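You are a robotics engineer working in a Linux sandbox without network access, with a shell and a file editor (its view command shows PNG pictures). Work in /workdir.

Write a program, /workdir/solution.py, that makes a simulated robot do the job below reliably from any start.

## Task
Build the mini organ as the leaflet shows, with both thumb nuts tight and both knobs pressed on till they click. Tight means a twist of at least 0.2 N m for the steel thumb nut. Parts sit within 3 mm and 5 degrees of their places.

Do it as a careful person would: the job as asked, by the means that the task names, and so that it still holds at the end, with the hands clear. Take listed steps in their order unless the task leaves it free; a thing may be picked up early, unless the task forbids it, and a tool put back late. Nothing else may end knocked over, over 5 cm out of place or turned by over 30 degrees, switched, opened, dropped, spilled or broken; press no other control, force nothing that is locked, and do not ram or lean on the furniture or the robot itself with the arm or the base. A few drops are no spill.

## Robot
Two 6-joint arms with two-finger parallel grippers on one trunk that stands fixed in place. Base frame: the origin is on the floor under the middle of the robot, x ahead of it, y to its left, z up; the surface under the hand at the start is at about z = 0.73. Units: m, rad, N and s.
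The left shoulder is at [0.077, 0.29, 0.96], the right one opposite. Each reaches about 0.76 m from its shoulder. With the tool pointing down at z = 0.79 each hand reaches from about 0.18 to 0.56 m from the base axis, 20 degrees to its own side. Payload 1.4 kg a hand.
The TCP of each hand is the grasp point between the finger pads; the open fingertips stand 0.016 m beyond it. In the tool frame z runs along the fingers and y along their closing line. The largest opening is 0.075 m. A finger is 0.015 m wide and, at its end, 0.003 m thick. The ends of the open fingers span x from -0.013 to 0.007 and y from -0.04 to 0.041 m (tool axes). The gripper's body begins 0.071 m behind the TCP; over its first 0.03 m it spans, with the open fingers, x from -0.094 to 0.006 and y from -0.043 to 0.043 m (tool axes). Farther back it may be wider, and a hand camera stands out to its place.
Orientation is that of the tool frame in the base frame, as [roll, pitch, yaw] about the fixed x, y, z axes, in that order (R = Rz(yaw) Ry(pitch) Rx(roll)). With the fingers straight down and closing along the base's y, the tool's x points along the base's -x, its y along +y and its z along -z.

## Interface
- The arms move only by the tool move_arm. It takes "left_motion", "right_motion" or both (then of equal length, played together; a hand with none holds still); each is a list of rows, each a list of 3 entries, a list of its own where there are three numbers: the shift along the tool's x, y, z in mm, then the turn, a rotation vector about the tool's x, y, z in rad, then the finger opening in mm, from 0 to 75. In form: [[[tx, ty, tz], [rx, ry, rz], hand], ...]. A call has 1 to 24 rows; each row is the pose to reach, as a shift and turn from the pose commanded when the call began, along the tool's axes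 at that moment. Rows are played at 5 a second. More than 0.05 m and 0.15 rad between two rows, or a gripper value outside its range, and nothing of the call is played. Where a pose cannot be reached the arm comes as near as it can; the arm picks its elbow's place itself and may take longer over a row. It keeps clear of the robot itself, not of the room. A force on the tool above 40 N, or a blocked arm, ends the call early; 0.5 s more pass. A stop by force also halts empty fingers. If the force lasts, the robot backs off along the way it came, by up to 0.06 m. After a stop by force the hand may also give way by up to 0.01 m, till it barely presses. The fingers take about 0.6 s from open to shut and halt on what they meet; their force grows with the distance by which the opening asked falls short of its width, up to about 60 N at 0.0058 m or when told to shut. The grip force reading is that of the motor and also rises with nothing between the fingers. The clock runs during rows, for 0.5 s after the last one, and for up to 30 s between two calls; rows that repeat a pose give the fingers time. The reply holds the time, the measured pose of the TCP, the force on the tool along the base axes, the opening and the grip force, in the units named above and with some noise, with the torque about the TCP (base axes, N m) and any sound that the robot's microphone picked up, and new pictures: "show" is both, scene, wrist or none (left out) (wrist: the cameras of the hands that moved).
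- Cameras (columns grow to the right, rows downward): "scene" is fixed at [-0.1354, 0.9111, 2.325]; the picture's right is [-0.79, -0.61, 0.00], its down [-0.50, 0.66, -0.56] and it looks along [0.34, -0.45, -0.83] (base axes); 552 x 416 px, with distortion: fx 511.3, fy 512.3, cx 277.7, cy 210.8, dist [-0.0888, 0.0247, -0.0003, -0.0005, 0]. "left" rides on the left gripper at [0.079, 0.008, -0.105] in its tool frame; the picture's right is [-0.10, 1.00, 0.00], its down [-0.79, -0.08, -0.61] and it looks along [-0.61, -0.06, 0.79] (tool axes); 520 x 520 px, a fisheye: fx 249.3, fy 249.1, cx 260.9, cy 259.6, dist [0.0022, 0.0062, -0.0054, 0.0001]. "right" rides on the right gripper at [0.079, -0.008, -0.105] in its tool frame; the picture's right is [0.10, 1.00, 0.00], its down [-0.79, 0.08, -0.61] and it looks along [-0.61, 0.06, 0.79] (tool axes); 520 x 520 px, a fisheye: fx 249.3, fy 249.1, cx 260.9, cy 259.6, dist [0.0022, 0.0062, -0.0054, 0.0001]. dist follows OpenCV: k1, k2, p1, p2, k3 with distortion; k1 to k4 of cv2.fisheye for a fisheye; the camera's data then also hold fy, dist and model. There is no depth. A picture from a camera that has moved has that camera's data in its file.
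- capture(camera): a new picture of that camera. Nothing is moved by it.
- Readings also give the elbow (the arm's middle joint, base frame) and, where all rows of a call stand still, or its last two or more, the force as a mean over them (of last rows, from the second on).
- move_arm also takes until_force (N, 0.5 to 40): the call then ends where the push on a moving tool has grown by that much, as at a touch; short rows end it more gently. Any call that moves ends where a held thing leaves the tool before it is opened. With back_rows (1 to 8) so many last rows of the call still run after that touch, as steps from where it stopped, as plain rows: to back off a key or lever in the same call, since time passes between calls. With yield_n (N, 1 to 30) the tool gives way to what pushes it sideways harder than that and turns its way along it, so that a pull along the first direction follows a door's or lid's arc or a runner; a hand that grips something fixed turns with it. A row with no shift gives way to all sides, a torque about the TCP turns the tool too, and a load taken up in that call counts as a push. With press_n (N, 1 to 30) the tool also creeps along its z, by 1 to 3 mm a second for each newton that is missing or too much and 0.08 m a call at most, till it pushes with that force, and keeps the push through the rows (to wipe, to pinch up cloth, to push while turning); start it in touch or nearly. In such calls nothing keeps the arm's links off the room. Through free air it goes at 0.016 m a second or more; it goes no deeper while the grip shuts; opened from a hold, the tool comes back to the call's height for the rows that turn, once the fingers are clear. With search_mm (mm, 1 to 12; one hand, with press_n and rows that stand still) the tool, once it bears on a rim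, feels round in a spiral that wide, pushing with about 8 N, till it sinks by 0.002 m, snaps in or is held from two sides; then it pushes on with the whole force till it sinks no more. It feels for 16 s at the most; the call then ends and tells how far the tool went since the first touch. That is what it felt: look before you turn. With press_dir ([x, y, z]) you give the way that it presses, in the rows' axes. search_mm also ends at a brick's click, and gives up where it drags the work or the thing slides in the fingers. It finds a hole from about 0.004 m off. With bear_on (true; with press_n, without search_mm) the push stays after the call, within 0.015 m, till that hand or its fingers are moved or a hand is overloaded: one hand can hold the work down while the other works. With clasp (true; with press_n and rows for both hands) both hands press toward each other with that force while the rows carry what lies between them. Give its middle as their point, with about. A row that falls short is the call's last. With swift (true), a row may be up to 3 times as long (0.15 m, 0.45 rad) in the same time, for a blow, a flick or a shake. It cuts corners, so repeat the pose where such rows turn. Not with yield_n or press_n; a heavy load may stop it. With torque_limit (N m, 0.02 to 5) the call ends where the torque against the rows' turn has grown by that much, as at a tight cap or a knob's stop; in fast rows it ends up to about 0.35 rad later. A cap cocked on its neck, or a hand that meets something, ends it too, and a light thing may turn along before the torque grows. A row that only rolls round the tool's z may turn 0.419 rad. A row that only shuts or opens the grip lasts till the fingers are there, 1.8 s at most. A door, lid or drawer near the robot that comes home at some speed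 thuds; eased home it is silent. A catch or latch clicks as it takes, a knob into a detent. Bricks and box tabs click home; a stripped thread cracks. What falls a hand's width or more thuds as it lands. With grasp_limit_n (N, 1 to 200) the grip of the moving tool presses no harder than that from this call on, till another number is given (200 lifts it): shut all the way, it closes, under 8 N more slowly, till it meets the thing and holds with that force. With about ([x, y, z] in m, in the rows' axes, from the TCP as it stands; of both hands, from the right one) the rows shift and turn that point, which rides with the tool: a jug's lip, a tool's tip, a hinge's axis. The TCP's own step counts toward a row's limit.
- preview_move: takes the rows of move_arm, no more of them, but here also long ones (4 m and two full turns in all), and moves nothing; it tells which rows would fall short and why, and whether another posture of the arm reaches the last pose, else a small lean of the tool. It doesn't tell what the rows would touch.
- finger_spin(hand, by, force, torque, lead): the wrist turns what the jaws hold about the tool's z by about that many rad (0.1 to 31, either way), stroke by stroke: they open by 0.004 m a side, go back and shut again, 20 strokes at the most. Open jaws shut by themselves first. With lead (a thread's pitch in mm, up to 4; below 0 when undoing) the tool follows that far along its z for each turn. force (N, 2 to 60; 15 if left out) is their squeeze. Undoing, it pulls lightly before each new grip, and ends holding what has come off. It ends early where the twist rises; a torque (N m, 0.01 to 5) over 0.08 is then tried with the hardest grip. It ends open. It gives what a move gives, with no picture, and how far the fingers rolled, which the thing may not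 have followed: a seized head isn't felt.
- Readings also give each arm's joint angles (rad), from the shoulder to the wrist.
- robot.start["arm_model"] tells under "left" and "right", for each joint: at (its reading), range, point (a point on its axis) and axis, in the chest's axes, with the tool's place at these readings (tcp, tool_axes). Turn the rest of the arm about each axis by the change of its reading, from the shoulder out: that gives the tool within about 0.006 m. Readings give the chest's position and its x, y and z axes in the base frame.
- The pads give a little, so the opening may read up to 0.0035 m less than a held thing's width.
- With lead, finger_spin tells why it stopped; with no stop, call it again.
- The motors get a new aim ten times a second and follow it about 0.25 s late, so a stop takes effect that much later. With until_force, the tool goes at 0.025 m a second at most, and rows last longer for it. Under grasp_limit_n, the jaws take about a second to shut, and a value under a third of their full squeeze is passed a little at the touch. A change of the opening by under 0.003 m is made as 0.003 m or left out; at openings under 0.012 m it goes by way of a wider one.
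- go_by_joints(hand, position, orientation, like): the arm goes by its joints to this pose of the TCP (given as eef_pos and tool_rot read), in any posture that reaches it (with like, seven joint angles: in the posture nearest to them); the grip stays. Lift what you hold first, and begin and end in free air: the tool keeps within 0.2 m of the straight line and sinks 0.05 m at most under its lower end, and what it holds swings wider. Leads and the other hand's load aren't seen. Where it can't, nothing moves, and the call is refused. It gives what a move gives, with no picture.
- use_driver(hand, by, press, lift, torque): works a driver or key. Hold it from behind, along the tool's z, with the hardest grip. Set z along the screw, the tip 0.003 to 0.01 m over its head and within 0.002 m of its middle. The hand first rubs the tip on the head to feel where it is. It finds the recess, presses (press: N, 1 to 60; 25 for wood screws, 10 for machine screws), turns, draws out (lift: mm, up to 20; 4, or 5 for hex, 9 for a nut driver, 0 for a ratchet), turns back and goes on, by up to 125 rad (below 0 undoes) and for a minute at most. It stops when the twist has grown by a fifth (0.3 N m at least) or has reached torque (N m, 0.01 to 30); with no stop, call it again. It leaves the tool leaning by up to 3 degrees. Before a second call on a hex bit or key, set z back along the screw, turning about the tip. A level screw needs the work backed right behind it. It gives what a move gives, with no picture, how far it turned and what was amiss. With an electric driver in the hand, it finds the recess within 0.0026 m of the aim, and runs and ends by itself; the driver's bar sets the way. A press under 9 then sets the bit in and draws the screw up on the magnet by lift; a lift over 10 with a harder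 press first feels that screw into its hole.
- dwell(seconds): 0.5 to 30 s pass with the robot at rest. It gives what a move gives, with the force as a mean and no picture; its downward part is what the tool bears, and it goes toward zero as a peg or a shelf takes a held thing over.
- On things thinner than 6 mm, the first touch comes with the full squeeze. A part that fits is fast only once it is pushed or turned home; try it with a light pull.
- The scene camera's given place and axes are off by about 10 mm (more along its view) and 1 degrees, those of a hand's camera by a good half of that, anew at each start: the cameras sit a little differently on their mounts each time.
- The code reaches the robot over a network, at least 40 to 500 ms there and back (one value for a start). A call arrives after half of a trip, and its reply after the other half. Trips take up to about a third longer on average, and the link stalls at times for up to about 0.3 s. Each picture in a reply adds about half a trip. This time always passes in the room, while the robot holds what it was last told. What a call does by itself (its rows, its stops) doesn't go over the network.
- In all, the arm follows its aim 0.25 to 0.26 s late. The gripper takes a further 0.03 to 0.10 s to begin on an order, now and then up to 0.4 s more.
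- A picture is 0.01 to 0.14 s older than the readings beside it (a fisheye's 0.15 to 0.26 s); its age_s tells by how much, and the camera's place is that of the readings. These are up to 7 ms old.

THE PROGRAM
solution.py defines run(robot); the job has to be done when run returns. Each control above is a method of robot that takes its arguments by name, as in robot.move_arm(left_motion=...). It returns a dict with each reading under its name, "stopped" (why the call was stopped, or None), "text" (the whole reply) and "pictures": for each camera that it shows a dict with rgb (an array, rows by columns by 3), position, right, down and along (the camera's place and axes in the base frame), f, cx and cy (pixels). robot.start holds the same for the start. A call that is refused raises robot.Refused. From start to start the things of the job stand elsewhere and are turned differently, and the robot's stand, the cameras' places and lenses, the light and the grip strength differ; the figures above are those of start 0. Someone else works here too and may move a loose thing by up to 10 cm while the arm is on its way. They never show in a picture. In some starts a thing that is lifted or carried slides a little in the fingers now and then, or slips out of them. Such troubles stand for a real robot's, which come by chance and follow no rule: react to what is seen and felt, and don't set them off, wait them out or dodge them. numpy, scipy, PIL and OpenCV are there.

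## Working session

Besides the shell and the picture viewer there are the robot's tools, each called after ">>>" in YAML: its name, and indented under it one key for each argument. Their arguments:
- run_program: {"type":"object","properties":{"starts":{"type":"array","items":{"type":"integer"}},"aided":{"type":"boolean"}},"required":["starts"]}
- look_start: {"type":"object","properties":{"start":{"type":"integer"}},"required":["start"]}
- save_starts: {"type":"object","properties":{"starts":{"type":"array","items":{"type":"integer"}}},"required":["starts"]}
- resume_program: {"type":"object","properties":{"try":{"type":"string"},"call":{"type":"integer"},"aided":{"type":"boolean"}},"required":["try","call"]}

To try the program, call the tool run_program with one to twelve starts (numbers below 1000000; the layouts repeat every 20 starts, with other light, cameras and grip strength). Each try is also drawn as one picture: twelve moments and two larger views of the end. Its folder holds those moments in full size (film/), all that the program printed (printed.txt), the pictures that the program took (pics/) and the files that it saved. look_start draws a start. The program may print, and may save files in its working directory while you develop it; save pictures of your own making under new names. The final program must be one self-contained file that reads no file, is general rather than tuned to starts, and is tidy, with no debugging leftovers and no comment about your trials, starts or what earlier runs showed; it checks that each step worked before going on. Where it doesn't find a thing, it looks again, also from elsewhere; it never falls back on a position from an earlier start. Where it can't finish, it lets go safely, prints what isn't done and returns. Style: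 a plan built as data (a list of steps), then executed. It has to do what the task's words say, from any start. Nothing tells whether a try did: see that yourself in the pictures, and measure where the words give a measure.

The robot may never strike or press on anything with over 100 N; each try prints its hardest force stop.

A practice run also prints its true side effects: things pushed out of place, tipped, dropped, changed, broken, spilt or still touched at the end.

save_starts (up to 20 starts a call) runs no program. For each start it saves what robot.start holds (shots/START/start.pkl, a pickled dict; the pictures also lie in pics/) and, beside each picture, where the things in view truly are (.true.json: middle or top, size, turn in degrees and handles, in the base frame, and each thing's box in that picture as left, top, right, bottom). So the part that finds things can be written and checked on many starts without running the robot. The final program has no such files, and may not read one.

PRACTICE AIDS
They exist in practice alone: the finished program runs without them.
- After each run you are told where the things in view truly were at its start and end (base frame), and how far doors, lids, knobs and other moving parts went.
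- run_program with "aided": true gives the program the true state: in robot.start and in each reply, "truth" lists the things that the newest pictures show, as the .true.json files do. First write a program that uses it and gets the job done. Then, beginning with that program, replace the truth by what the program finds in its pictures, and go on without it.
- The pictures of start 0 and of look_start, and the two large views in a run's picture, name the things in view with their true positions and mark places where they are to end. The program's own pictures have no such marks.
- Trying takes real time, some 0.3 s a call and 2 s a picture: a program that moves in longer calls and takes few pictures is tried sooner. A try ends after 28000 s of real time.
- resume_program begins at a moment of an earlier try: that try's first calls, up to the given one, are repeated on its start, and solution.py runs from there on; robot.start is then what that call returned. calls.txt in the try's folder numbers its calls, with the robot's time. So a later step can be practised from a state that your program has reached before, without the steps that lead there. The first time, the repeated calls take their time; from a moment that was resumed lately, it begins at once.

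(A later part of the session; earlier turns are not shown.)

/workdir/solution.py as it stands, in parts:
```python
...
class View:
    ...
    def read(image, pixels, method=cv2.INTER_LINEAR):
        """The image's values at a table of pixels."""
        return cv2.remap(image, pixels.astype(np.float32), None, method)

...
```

View /tmp/end_wrist0.png

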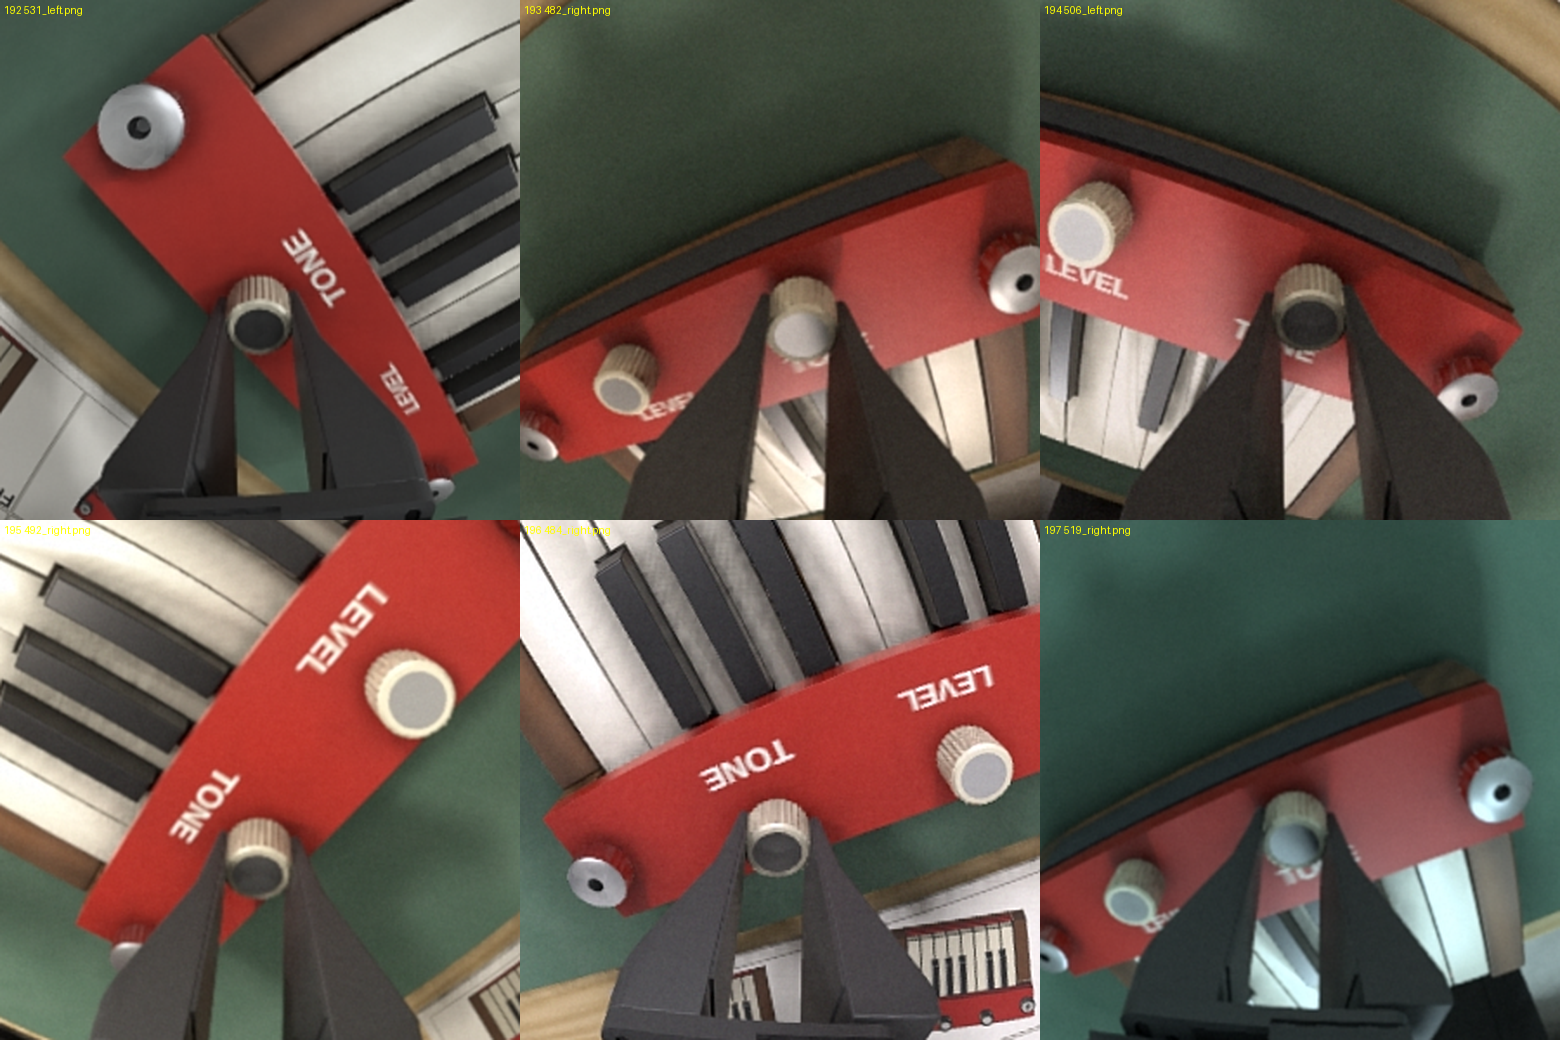

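View /tmp/end_wrist1.png

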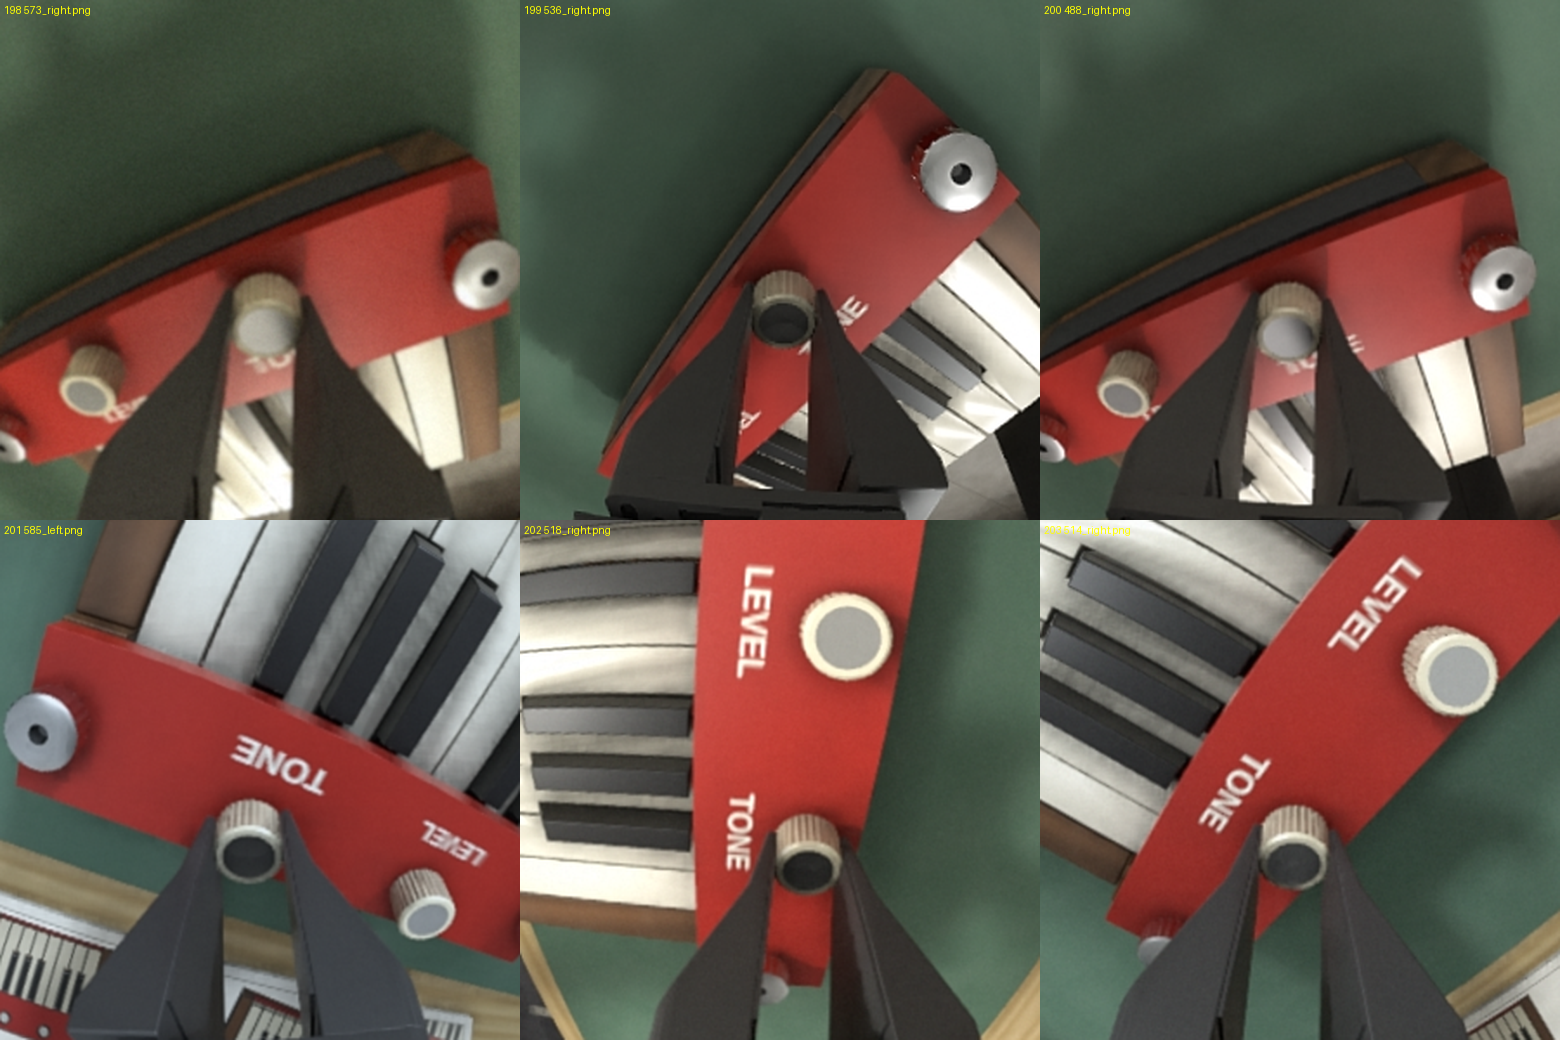

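```bash
cd /workdir; cat > /tmp/m3.py <<'E'
from PIL import Image, ImageDraw
ss=[194,195,196,197,199,200,201,203]
M=Image.new('RGB',(440*4,400*2))
for i,s in enumerate(ss):
    im=Image.open(f'runs/023_start{s}/film.png').convert('RGB')
    c=im.crop((740,600,1180,1000))
    ImageDraw.Draw(c).text((4,4),str(s),fill=(255,255,255))
    M.paste(c,((i%4)*440,(i//4)*400))
M.save('/tmp/end_big.png')
E
python3 /tmp/m3.py; grep -n "click\|TIGHT\|The organ is built" solution.py
```

```text
2223:    THREAD, AROUND_NUT, TIGHT = 5., 38., 0.38
2378:    def click(self, move, aim):
2379:        """Lowers the held knob onto its shaft and presses, and tells whether it has clicked."""
2392:        self.set_on(move, self.click)
2487:            if arm.twist > self.TIGHT or number > 1 and arm.twist < 0.1:
2489:        tight = arm.twist > self.TIGHT - 0.07 and arm.gap > 20
2540:    print('Not done: ' + '; '.join(step.name for step in plan) if plan else 'The organ is built.')
```

View /tmp/end_big.png

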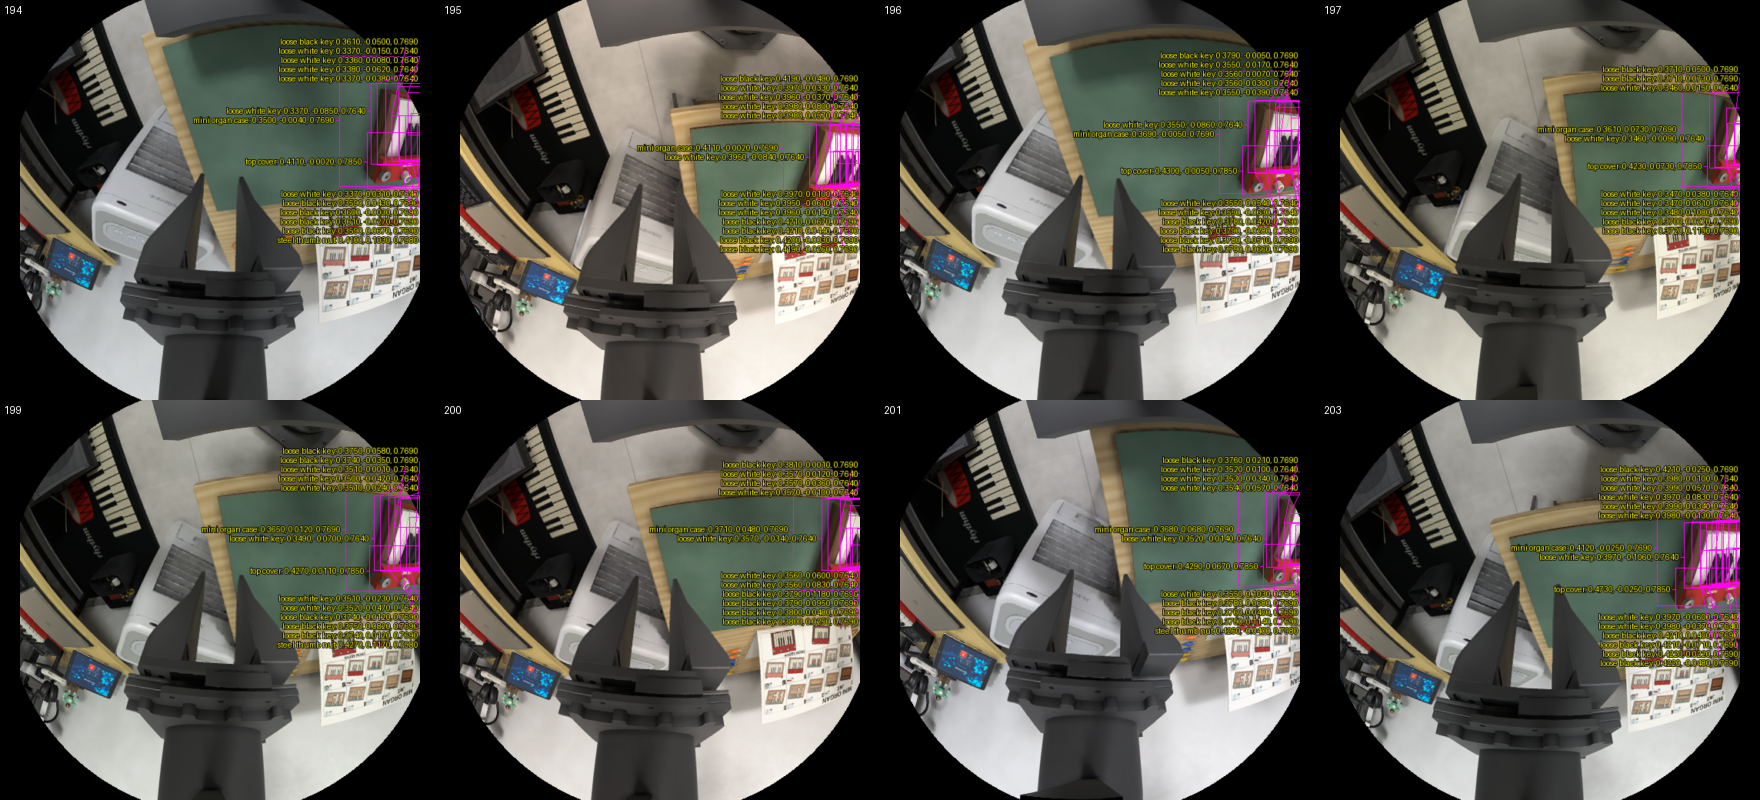

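```bash
cd /workdir; sed -n '2270,2540p' solution.py
```

```text
                    raise Stuck(f'the {part} cannot be reached')
                self.rake(move)
            elif self.pick(move):
                if move.place is None:
                    return move
                self.put(move)
        raise Stuck(f'the {part} could not be taken up')

    def over_seat(self, move, height, aim=(0, 0)):
        return self.scene.case.pose @ shift(*aim, height) @ move.seat

    def misfit(self, move):
        """Where the thing's holes are, from their places on the seat, along the axes of the case."""
        return apply(inverse(self.scene.case.pose) @ move.thing.pose - move.seat, self.ENTRIES[move.thing.kind][1])

    def bring_over(self, part, seat):
        """Fetches a part and holds it well over its seat; the board a little short of it, clear of the back wall."""
        move = self.fetch(part, seat)
        for short in (4 * (part == 'board'), 20):
            look = self.carry(move, move.arm.travel, self.over_seat(move, self.ENTRIES[part][0] + 28, (-short, 0)))
            if move.thing in look.found and length(self.misfit(move)[0, :2]) < 20:
                break
        if (abs(self.slide(move)) > spread((12, 5, 7), 10)).any():
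            raise Stuck(f'the {part} has slid in the fingers')
        return move

    def set_on(self, move, goes_on):
        """Lines the held thing up just over its pins, and tries one aim after the other till it goes on.

        The strip is always rubbed in, since its rails are too low to tell surely whether it rests on them.
        """
        kind = move.thing.kind
        for number, aim in enumerate(self.AIMS):
            for height in (4, 3, 2.5):
                self.carry(move, move.arm.go, self.over_seat(move, self.ENTRIES[kind][0] + height, aim))
                if abs(self.misfit(move)[:, :2] - aim).max() < 1.1:
                    break
            if goes_on(move, aim) and kind != 'strip':
                return
            self.rub(move, aim + self.ZIGZAG * (-1) ** number)
            if goes_on(move, aim):
                return
            lift = self.ENTRIES[kind][0] + 7 - self.misfit(move)[:, 2].mean()
            move.arm.go(shift(z=lift) @ move.arm.pose, touching=True)
        move.thing.best_view = 0.
        raise Stuck(f'the {kind} does not go on')

    def rub(self, move, aims):
        """Rubs the held thing lightly over the tips of its pins, so that it drops on where they meet its holes."""
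        thing, height = move.thing, self.misfit(move)[:, 2].mean()
        touch = apply(thing.local, self.ENTRIES[thing.kind][1][0] if thing.kind in KEYS else (0, 0, 0))
        move.arm.sweep([self.over_seat(move, height, aim) @ inverse(thing.local) for aim in aims], -1.1 * UP, touch)
        self.belief.loosen(self.scene.case, spread((1.5, 1.5, 0), (0, 0, 0.7)))

    def lower(self, move, aim):
        """Lowers the held thing onto its pins, as far as the fingers have room, and tells whether it went down."""
        entry = self.ENTRIES[move.thing.kind][0]
        held = move.grasp._replace(tool=inverse(move.thing.local))
        drop = min(self.planner.drop(move.thing, move.seat, held, np.arange(0, entry / 2, 1.5)), entry / 2)
        for height in [entry - 7] * (entry > 15) + [drop - 1]:
            self.carry(move, move.arm.go, self.over_seat(move, height, aim), touching=True)
            if self.misfit(move)[:, 2].max() > max(1.15 * height + 3, np.clip(entry - 3.5, 2, 6)):
                return False
        return True

    def let_go(self, move):
        move.thing.pass_to(self.scene.case, move.seat, self.SEATED)
        move.arm.set_fingers(move.grasp.width + 4)

    def off_seat(self, move):
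        """Raises the hand, and tells how far from its seat the thing is seen; endless if it is plainly not there."""
        move.arm.rise(show='wrist')
        look = self.look(move.arm, move.thing)
        match = look.matches.get(move.thing)
        if match and match.shown > 0.5 and match.paint < 0.2 and match.edges < 0.45:
            return np.inf
        return abs(self.misfit(move) * (1, 1, 0.4 if move.thing.kind == 'strip' else 1)).max()

    def press(self, move, force):
        """Presses on top of a thing that has been let go, with the fingers shut."""
        arm, tool = move.arm, self.over_seat(move, 0) @ move.grasp.tool
        tips = apply(move.grasp.tool, (0, 0, FINGER_TIP))
        depth = 60 * (1 - move.thing.shape.entries(tips + 60 * UP, tips[None]).min().clip(0, 1))
        arm.set_fingers(0)
        arm.go(shift(z=depth + 16) @ tool)
        for push in (0, force, 0):
            arm.go(shift(z=depth) @ tool, push=-push * UP, touching=True)
        move.thing.pass_to(self.scene.case, move.seat, self.SEATED)

    def confirm(self, move):
        """Checks that a thing is on its seat. If it is not, it counts as loose again."""
        distance, thing = self.off_seat(move), move.thing
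        if distance > 5:
            thing.pass_to(None, thing.pose, spread(2, 2))
            if np.isinf(distance):
                self.scene.forget(thing)
            raise Stuck(f'the {thing.kind} is not on its seat')

    def insert(self, part, seat):
        move = self.bring_over(part, seat)
        self.set_on(move, self.lower)
        self.let_go(move)
        if self.off_seat(move) > 2.5:
            self.press(move, 4)
            self.confirm(move)
        settled = shift(z=(move.seat - move.thing.local)[2, 3]) @ move.thing.local
        move.thing.pass_to(self.scene.case, settled, spread(0.4, 0.3))

    def click(self, move, aim):
        """Lowers the held knob onto its shaft and presses, and tells whether it has clicked."""
        arm = move.arm
        arm.sounds = ''
        if self.lower(move, aim):
            tool = shift(z=-1) @ arm.pose
            for force in (18, 27):
                if 'snap' not in arm.sounds:
                    arm.go(tool, push=-force * UP)
            arm.go(tool, touching=True)
        return 'snap' in arm.sounds

    def press_on(self, seat):
        move = self.bring_over('knob', seat)
        self.set_on(move, self.click)
        self.let_go(move)
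        move.arm.rise()

    def set_nut_on(self, seat):
        """Sets a nut on the start of its thread. It first touches the cover, to learn at what height it hangs."""
        move = self.bring_over('nut', seat)
        arm, beside = move.arm, (0, -24 * np.sign(seat[1, 3]))

        def touch(height, aim):
            arm.go(self.over_seat(move, height, aim) @ inverse(move.thing.local), touching=True)
            self.carry(move, arm.go, self.over_seat(move, height, aim), push=-2.5 * UP)
            return arm.reading, arm.joints

        def meets_thread(_, wanted):
            aim = wanted - (0.5, 0)
            for number in range(3):
                if number:
                    aim = aim + 0.6 * (wanted - self.misfit(move)[0, :2]).clip(-2, 2)
                    arm.go(self.over_seat(move, 11, aim) @ inverse(move.thing.local), touching=True)
                height = (arm.corrected(*touch(self.THREAD, aim)) - arm.corrected(*level))[2, 3]
                if length(self.misfit(move)[0, :2]) > 6:
                    return False
                if height < self.THREAD - 2.2:
                    move.thing.kind = UPTURNED['nut']
                    self.last_move = self.last_move._replace(grasp=move.grasp._replace(outcome=UPTURNED['nut']))
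                    raise Stuck('the nut is upside down')
                if height < self.THREAD + 2.2:
                    return True
            return False

        self.carry(move, arm.go, self.over_seat(move, 11, beside))
        level = touch(0, beside)
        link = carrier(inverse(move.thing.pose)) @ (move.thing.sway() - self.scene.case.sway())
        self.belief.observe(link[2:3], -self.misfit(move)[:, 2], np.array([0.3]))
        arm.go(shift(z=13) @ arm.pose)
        self.set_on(move, meets_thread)
        move.thing.pass_to(self.scene.case, shift(z=self.THREAD) @ seat, spread((0.3, 0.3, 1), 0.5))
        arm.go(arm.pose, touching=True)
        arm.set_fingers(self.AROUND_NUT)
        return move.thing

    def screw_on(self, seat):
        """Puts a nut on its stud, unless one is there, and turns it down stroke by stroke till it is tight."""
        there = [thing for thing in self.scene.things if thing.parent is self.scene.case and thing.kind == 'nut'
                 and length((thing.local - seat)[:2, 3]) < 10]
        nut = there[0] if there else self.set_nut_on(seat)
        strokes = self.planner.plan_strokes(apply(self.scene.case.pose @ seat, (0, 0, 8.5)))
        if not strokes:
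            raise Stuck('the nut cannot be reached for turning')
        arm, axis, first, last = strokes
        tool_at = partial(around_nut, axis)
        if length(arm.miss(tool_at(first))) > 20 or lean(inverse(axis) @ arm.pose) < 172 * DEG:
            self.give_way_to(arm)
            arm.opening = self.AROUND_NUT
            arm.travel(tool_at(first, 30), show='wrist')
            self.look(arm, nut)
            arm.go(tool_at(first, 18))
        height, stiff = self.THREAD, False
        for _ in range(int(60 / (first - last)) + 6):
            now = (first + last) / 2 + wrapped(heading(arm.pose) + np.pi - (first + last) / 2)
            arm.opening = self.AROUND_NUT
            arm.sweep([tool_at(yaw, 0.6 * height + 1) for yaw in steps_between(now, first, 0.3)], show='wrist')
            height = self.nut_height(arm, nut, seat)
            arm.opening = 0
            if height > (3 if stiff else (first - last) / (2 * np.pi) + 0.65):
                stroke = [tool_at(yaw, 0.6 * height - 0.5) for yaw in steps_between(first, last, 0.3)]
                arm.sweep(stroke, grasp_limit_n=15)
                stiff = arm.twist > 0.085
            elif self.tighten(arm, tool_at, first, last):
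                arm.set_fingers(self.AROUND_NUT)
                arm.rise(show='wrist')
                self.look(arm, nut)
                return
        raise Stuck('the nut does not get tight')

    def nut_height(self, arm, nut, seat):
        """How far over its seat a nut stands on its stud."""
        for lift in (20, 40, 0):
            self.belief.loosen(nut, spread((0, 0, 1), 0))
            if nut in self.look(arm, nut).found and length((nut.local - seat)[:2, 3]) < 4:
                return float(np.clip((nut.local - seat)[2, 3], 0, self.THREAD + 1))
            arm.go(shift(z=lift) @ arm.pose, show='wrist')
        self.scene.forget(nut)
        raise Stuck('the nut has come off its stud')

    def tighten(self, arm, tool_at, first, last):
        """Turns slowly, with a hard grip and pressing the case down, and tells whether the twist got high enough."""
        push = -7 * UP
        arm.sweep([tool_at(first)], push=push, grasp_limit_n=55)
        stroke = [tool_at(yaw) for yaw in steps_between(first, max(first - 2.1, last + 0.6), 0.1)]
        free = arm.sweep(stroke, push=push, torque_limit=0.2)
        stop = heading(arm.pose) + np.pi
        for number in range(0 if free and arm.twist < 0.12 else 9):
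            arm.sweep([tool_at(stop - 0.07 * (number + 1))], push=push)
            if arm.twist > self.TIGHT or number > 1 and arm.twist < 0.1:
                break
        tight = arm.twist > self.TIGHT - 0.07 and arm.gap > 20
        arm.sweep([tool_at(heading(arm.pose) + np.pi)])
        return tight


# ---------------------------------------------------------------- the plan

Step = namedtuple('Step', 'name action arguments')
ATTEMPTS = 4


def make_plan():
    """The steps of the leaflet, in its order."""
    notes = ['low C', 'D', 'E', 'F', 'G', 'A', 'B', 'high C']
    whites = {'C/F key': (0, 3), 'D/G/A key': (1, 4, 5), 'E/B key': (2, 6), 'high C key': (7,)}
    sides = (('left', 1), ('right', -1))
    return [
        Step('find the parts', Builder.survey, ()),
        Step('draw the case within reach', Builder.bring_near, ()),
        Step('lay the board in', Builder.insert, ('board', shift(SHAFT_X, 0, 16.2))),
        Step('lay the contact strip in', Builder.insert, ('strip', shift(-29, 0, 12))),
        Step('draw the case on, now that there is more room', Builder.bring_near, ()),
        *(Step(f'put the {notes[key]} key on its pins', Builder.insert, (part, shift(-14.1, WHITE_PLACES[key], 20)))
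          for part, keys in whites.items() for key in keys),
        *(Step(f'put black key {number} on its pins', Builder.insert, ('black key', shift(9.3, y, 20)))
          for number, y in enumerate(BLACK_PLACES, 1)),
        Step('put the cover on', Builder.insert, ('cover', shift(STUD_X, 0, 42.8))),
        *(Step(f'screw the {name} thumb nut tight', Builder.screw_on, (shift(STUD_X, side * STUD_Y, 54.8),))
          for name, side in sides),
        *(Step(f'press the {name} knob on', Builder.press_on, (shift(SHAFT_X + 0.8, side * SHAFT_Y, 56.6),))
          for name, side in sides),
    ]


def attempt(robot, builder, step):
    """Tries a step a few times, each time with free hands, and tells whether it got done."""
    for _ in range(ATTEMPTS):
        try:
            builder.free_hands()
            step.action(builder, *step.arguments)
            return True
        except (Stuck, robot.Refused) as trouble:
            print(f'Trouble with "{step.name}": {trouble}')
    return False


def run(robot):
    builder, plan = Builder(robot), make_plan()
    while plan and attempt(robot, builder, plan[0]):
        plan.pop(0)
    attempt(robot, builder, Step('take the hands away', Builder.give_way_to, (None,)))
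    print('Not done: ' + '; '.join(step.name for step in plan) if plan else 'The organ is built.')
```

```bash
cd /workdir; for s in $(seq 192 203); do echo -n "$s: "; awk '{ $1="";$2="";$3=""; print }' runs/023_start$s/calls.txt | sort | uniq -c | tr '\n' ';'; echo; done; grep -n "slip\|slid\|has left\|lost\|raise Stuck\|except " solution.py | cut -c1-170; sed -n '2250,2276p' solution.py; grep -n "def pick" solution.py
```

```text
192:     476    move_arm;
193:     431    move_arm;
194:     451    move_arm;
195:     442    move_arm;
196:     432    move_arm;
197:     466    move_arm;
198:     516    move_arm;
199:     486    move_arm;
200:     435    move_arm;
201:     527    move_arm;
202:     466    move_arm;
203:     462    move_arm;
704:    def slide(self):
1016:        self.last_loss, self.surveyed, self.lost_over_case = None, False, {}
1038:            self.lost_over_case[thing.part] = flat(*thing.pose[:2, 3], MAT_TOP, heading(thing.pose))
1141:    def follow(self, thing, slips=(spread((5, 5, 0.3), (0.3, 0.3, 4)),), bearer=None):
1142:        """Looks for a thing where it is expected, then as if it or its bearer had slipped. None if out of sight."""
1145:        for slip in (np.zeros(6), *slips):
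1146:            match, link = self.match(thing.shape, thing.pose, thing.sway(), noise + np.diag(slip ** 2), covers)
1147:            if not slip.any() and (not match.visible or match.shown < least):
1150:            doubtful = slip.any() and (match.shown < 1.5 * least or bearer and match.edges < unmoved.edges + 0.2)
1151:            if self.believable(thing.kind, match, not slip.any()) and not doubtful:
1152:                self.belief.loosen(bearer or thing, 3 * slip)
1297:            if self.scene.lost_over_case.keys() & patch.kinds:
1306:        """Looks for a missing part under where it was lost, on the floor of the case, on the keys and on the cover."""
1310:        frames = [frame for part, frame in self.scene.lost_over_case.items() if part in patch.kinds]
1348:        slide = np.zeros(3) if thing.part in ROUND else self.matches[thing].slide()
1349:        if not slide.any():
1351:        sighting = self.sighting(thing.kind, thing.pose @ shift(*slide), Scene.FLAT / 2, self.covers(thing))
1353:            thing.correct(np.r_[slide, 0, 0, 0])
1845:        """The corners of the area that a thing crosses as it slides to a frame, with a margin."""
1959:                worst = np.lib.stride_tricks.sliding_window_view(strains, count).max(1)
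1980:        """Learns from a picture. It is searched for all things if asked, and otherwise for those just lost."""
2012:            raise Stuck('the case is not to be seen')
2045:        """Looks around the place where a thing was last lost."""
2064:            raise Stuck(f'no {part} is to be seen')
2109:                slid = nudged(shift(z=FINGER_TIP), error * (1, 0, 1, 0, 1, 0)) @ shift(z=-FINGER_TIP)
2112:                thing.pass_to(arm, slid @ inverse(move.grasp.tool), doubt)
2133:            raise Stuck(f'the {thing.part} has slipped out of the fingers')
2138:    def slide(move):
2145:        slide, pads = self.slide(move), shift(*PADS)
2146:        if length(slide[3:]) < 10 * DEG:
2148:        return pads @ shift(*slide[:3]) @ inverse(move.grasp.tool @ pads)
2270:                    raise Stuck(f'the {part} cannot be reached')
2276:        raise Stuck(f'the {part} could not be taken up')
2292:        if (abs(self.slide(move)) > spread((12, 5, 7), 10)).any():
2293:            raise Stuck(f'the {part} has slid in the fingers')
2315:        raise Stuck(f'the {kind} does not go on')
2366:            raise Stuck(f'the {thing.kind} is not on its seat')
2418:                    raise Stuck('the nut is upside down')
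2441:            raise Stuck('the nut cannot be reached for turning')
2466:        raise Stuck('the nut does not get tight')
2476:        raise Stuck('the nut has come off its stud')
2530:        except (Stuck, robot.Refused) as trouble:
            move = self.planner.plan(thing, seat, reserved, move.cost if move else np.inf) or move
        return move

    def fetch(self, part, seat):
        """Takes up a part so that it can be seated, and tells how.

        One that is out of reach is first looked at and freed of its neighbours, then raked nearer.
        """
        looked = False
        for _ in range(10):
            things = self.find(part)
            move = self.choose(things, seat)
            if not move and not looked:
                self.look_closely(things[0])
                self.clear_way(things[0], things[0].pose)
                looked = True
            elif not move:
                move = self.planner.plan_rake(things[0])
                if not move or not self.clear_way(move.thing, move.place):
                    self.search(self.scene.mat.tour(), lambda: self.scene.loose(part) != things)
                    raise Stuck(f'the {part} cannot be reached')
                self.rake(move)
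            elif self.pick(move):
                if move.place is None:
                    return move
                self.put(move)
        raise Stuck(f'the {part} could not be taken up')
606:    def pick_samples(self):
1757:    def pickups(self, thing, slants, choice=None):
2101:    def pick(self, move):
```

```bash
cd /workdir; sed -n '2101,2136p' solution.py; for s in 198 201; do ls runs/023_start$s/film | tr '\n' ' '; echo; done; python3 -c "import ast;ast.parse(open('solution.py').read());print('parses')"; grep -c "open(\|pickle\|imwrite\|truth" solution.py; for s in $(seq 192 203); do cmp solution.py runs/023_start$s/solution.py; done; echo checked
```

```text
    def pick(self, move):
        """Takes hold of a thing, and tells whether that worked."""
        arm, thing, width = move.arm, move.thing, move.grasp.width
        if self.approach(move):
            origin = thing.pose
            arm.set_fingers(0, grasp_limit_n=self.GRIPS.get(thing.part, 55))
            error = offset(arm.pose @ shift(z=FINGER_TIP), thing.pose @ move.taken @ shift(z=FINGER_TIP))
            if -4 < arm.gap - width < 2:
                slid = nudged(shift(z=FINGER_TIP), error * (1, 0, 1, 0, 1, 0)) @ shift(z=-FINGER_TIP)
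                dark = thing.kind == 'black key'
                doubt = spread((0.4, 0.4, 1), (0.3, 0.3, 0.7)) if dark else spread((0.7, 0.7, 1), 1)
                thing.pass_to(arm, slid @ inverse(move.grasp.tool), doubt)
                self.last_move, thing.failed_grasps = move._replace(place=origin), []
                inward = thing.part in ROUND and self.planner.plan_inward(arm, thing)
                if inward:
                    arm.go(*inward)
                return True
            arm.set_fingers(max(arm.gap, width) + 7)
            self.belief.loosen(thing, Scene.FLAT)
        arm.rise()
        thing.best_view = 0.
        thing.failed_grasps.append(move.taken)
        if len(thing.failed_grasps) > 5 and thing in self.scene.loose():
            self.scene.forget(thing)
        return False

    def carry(self, move, way, frame, **options):
        """Moves the held thing to a pose in one of the arm's ways, and looks at it there."""
        arm, thing = move.arm, move.thing
        way(frame @ inverse(self.as_held(move)), show='wrist', **options)
        if arm.gap < move.grasp.width - 5:
            self.scene.forget(thing)
            raise Stuck(f'the {thing.part} has slipped out of the fingers')
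        look = self.look(arm)
        return look

00_0s.png 01_52s.png 02_92s.png 03_163s.png 04_259s.png 05_365s.png 06_568s.png 07_740s.png 08_930s.png 09_1146s.png 10_1342s.png 11_1605s.png 
00_0s.png 01_53s.png 02_90s.png 03_156s.png 04_250s.png 05_355s.png 06_551s.png 07_725s.png 08_902s.png 09_1121s.png 10_1311s.png 11_1581s.png 
parses
0
checked
```

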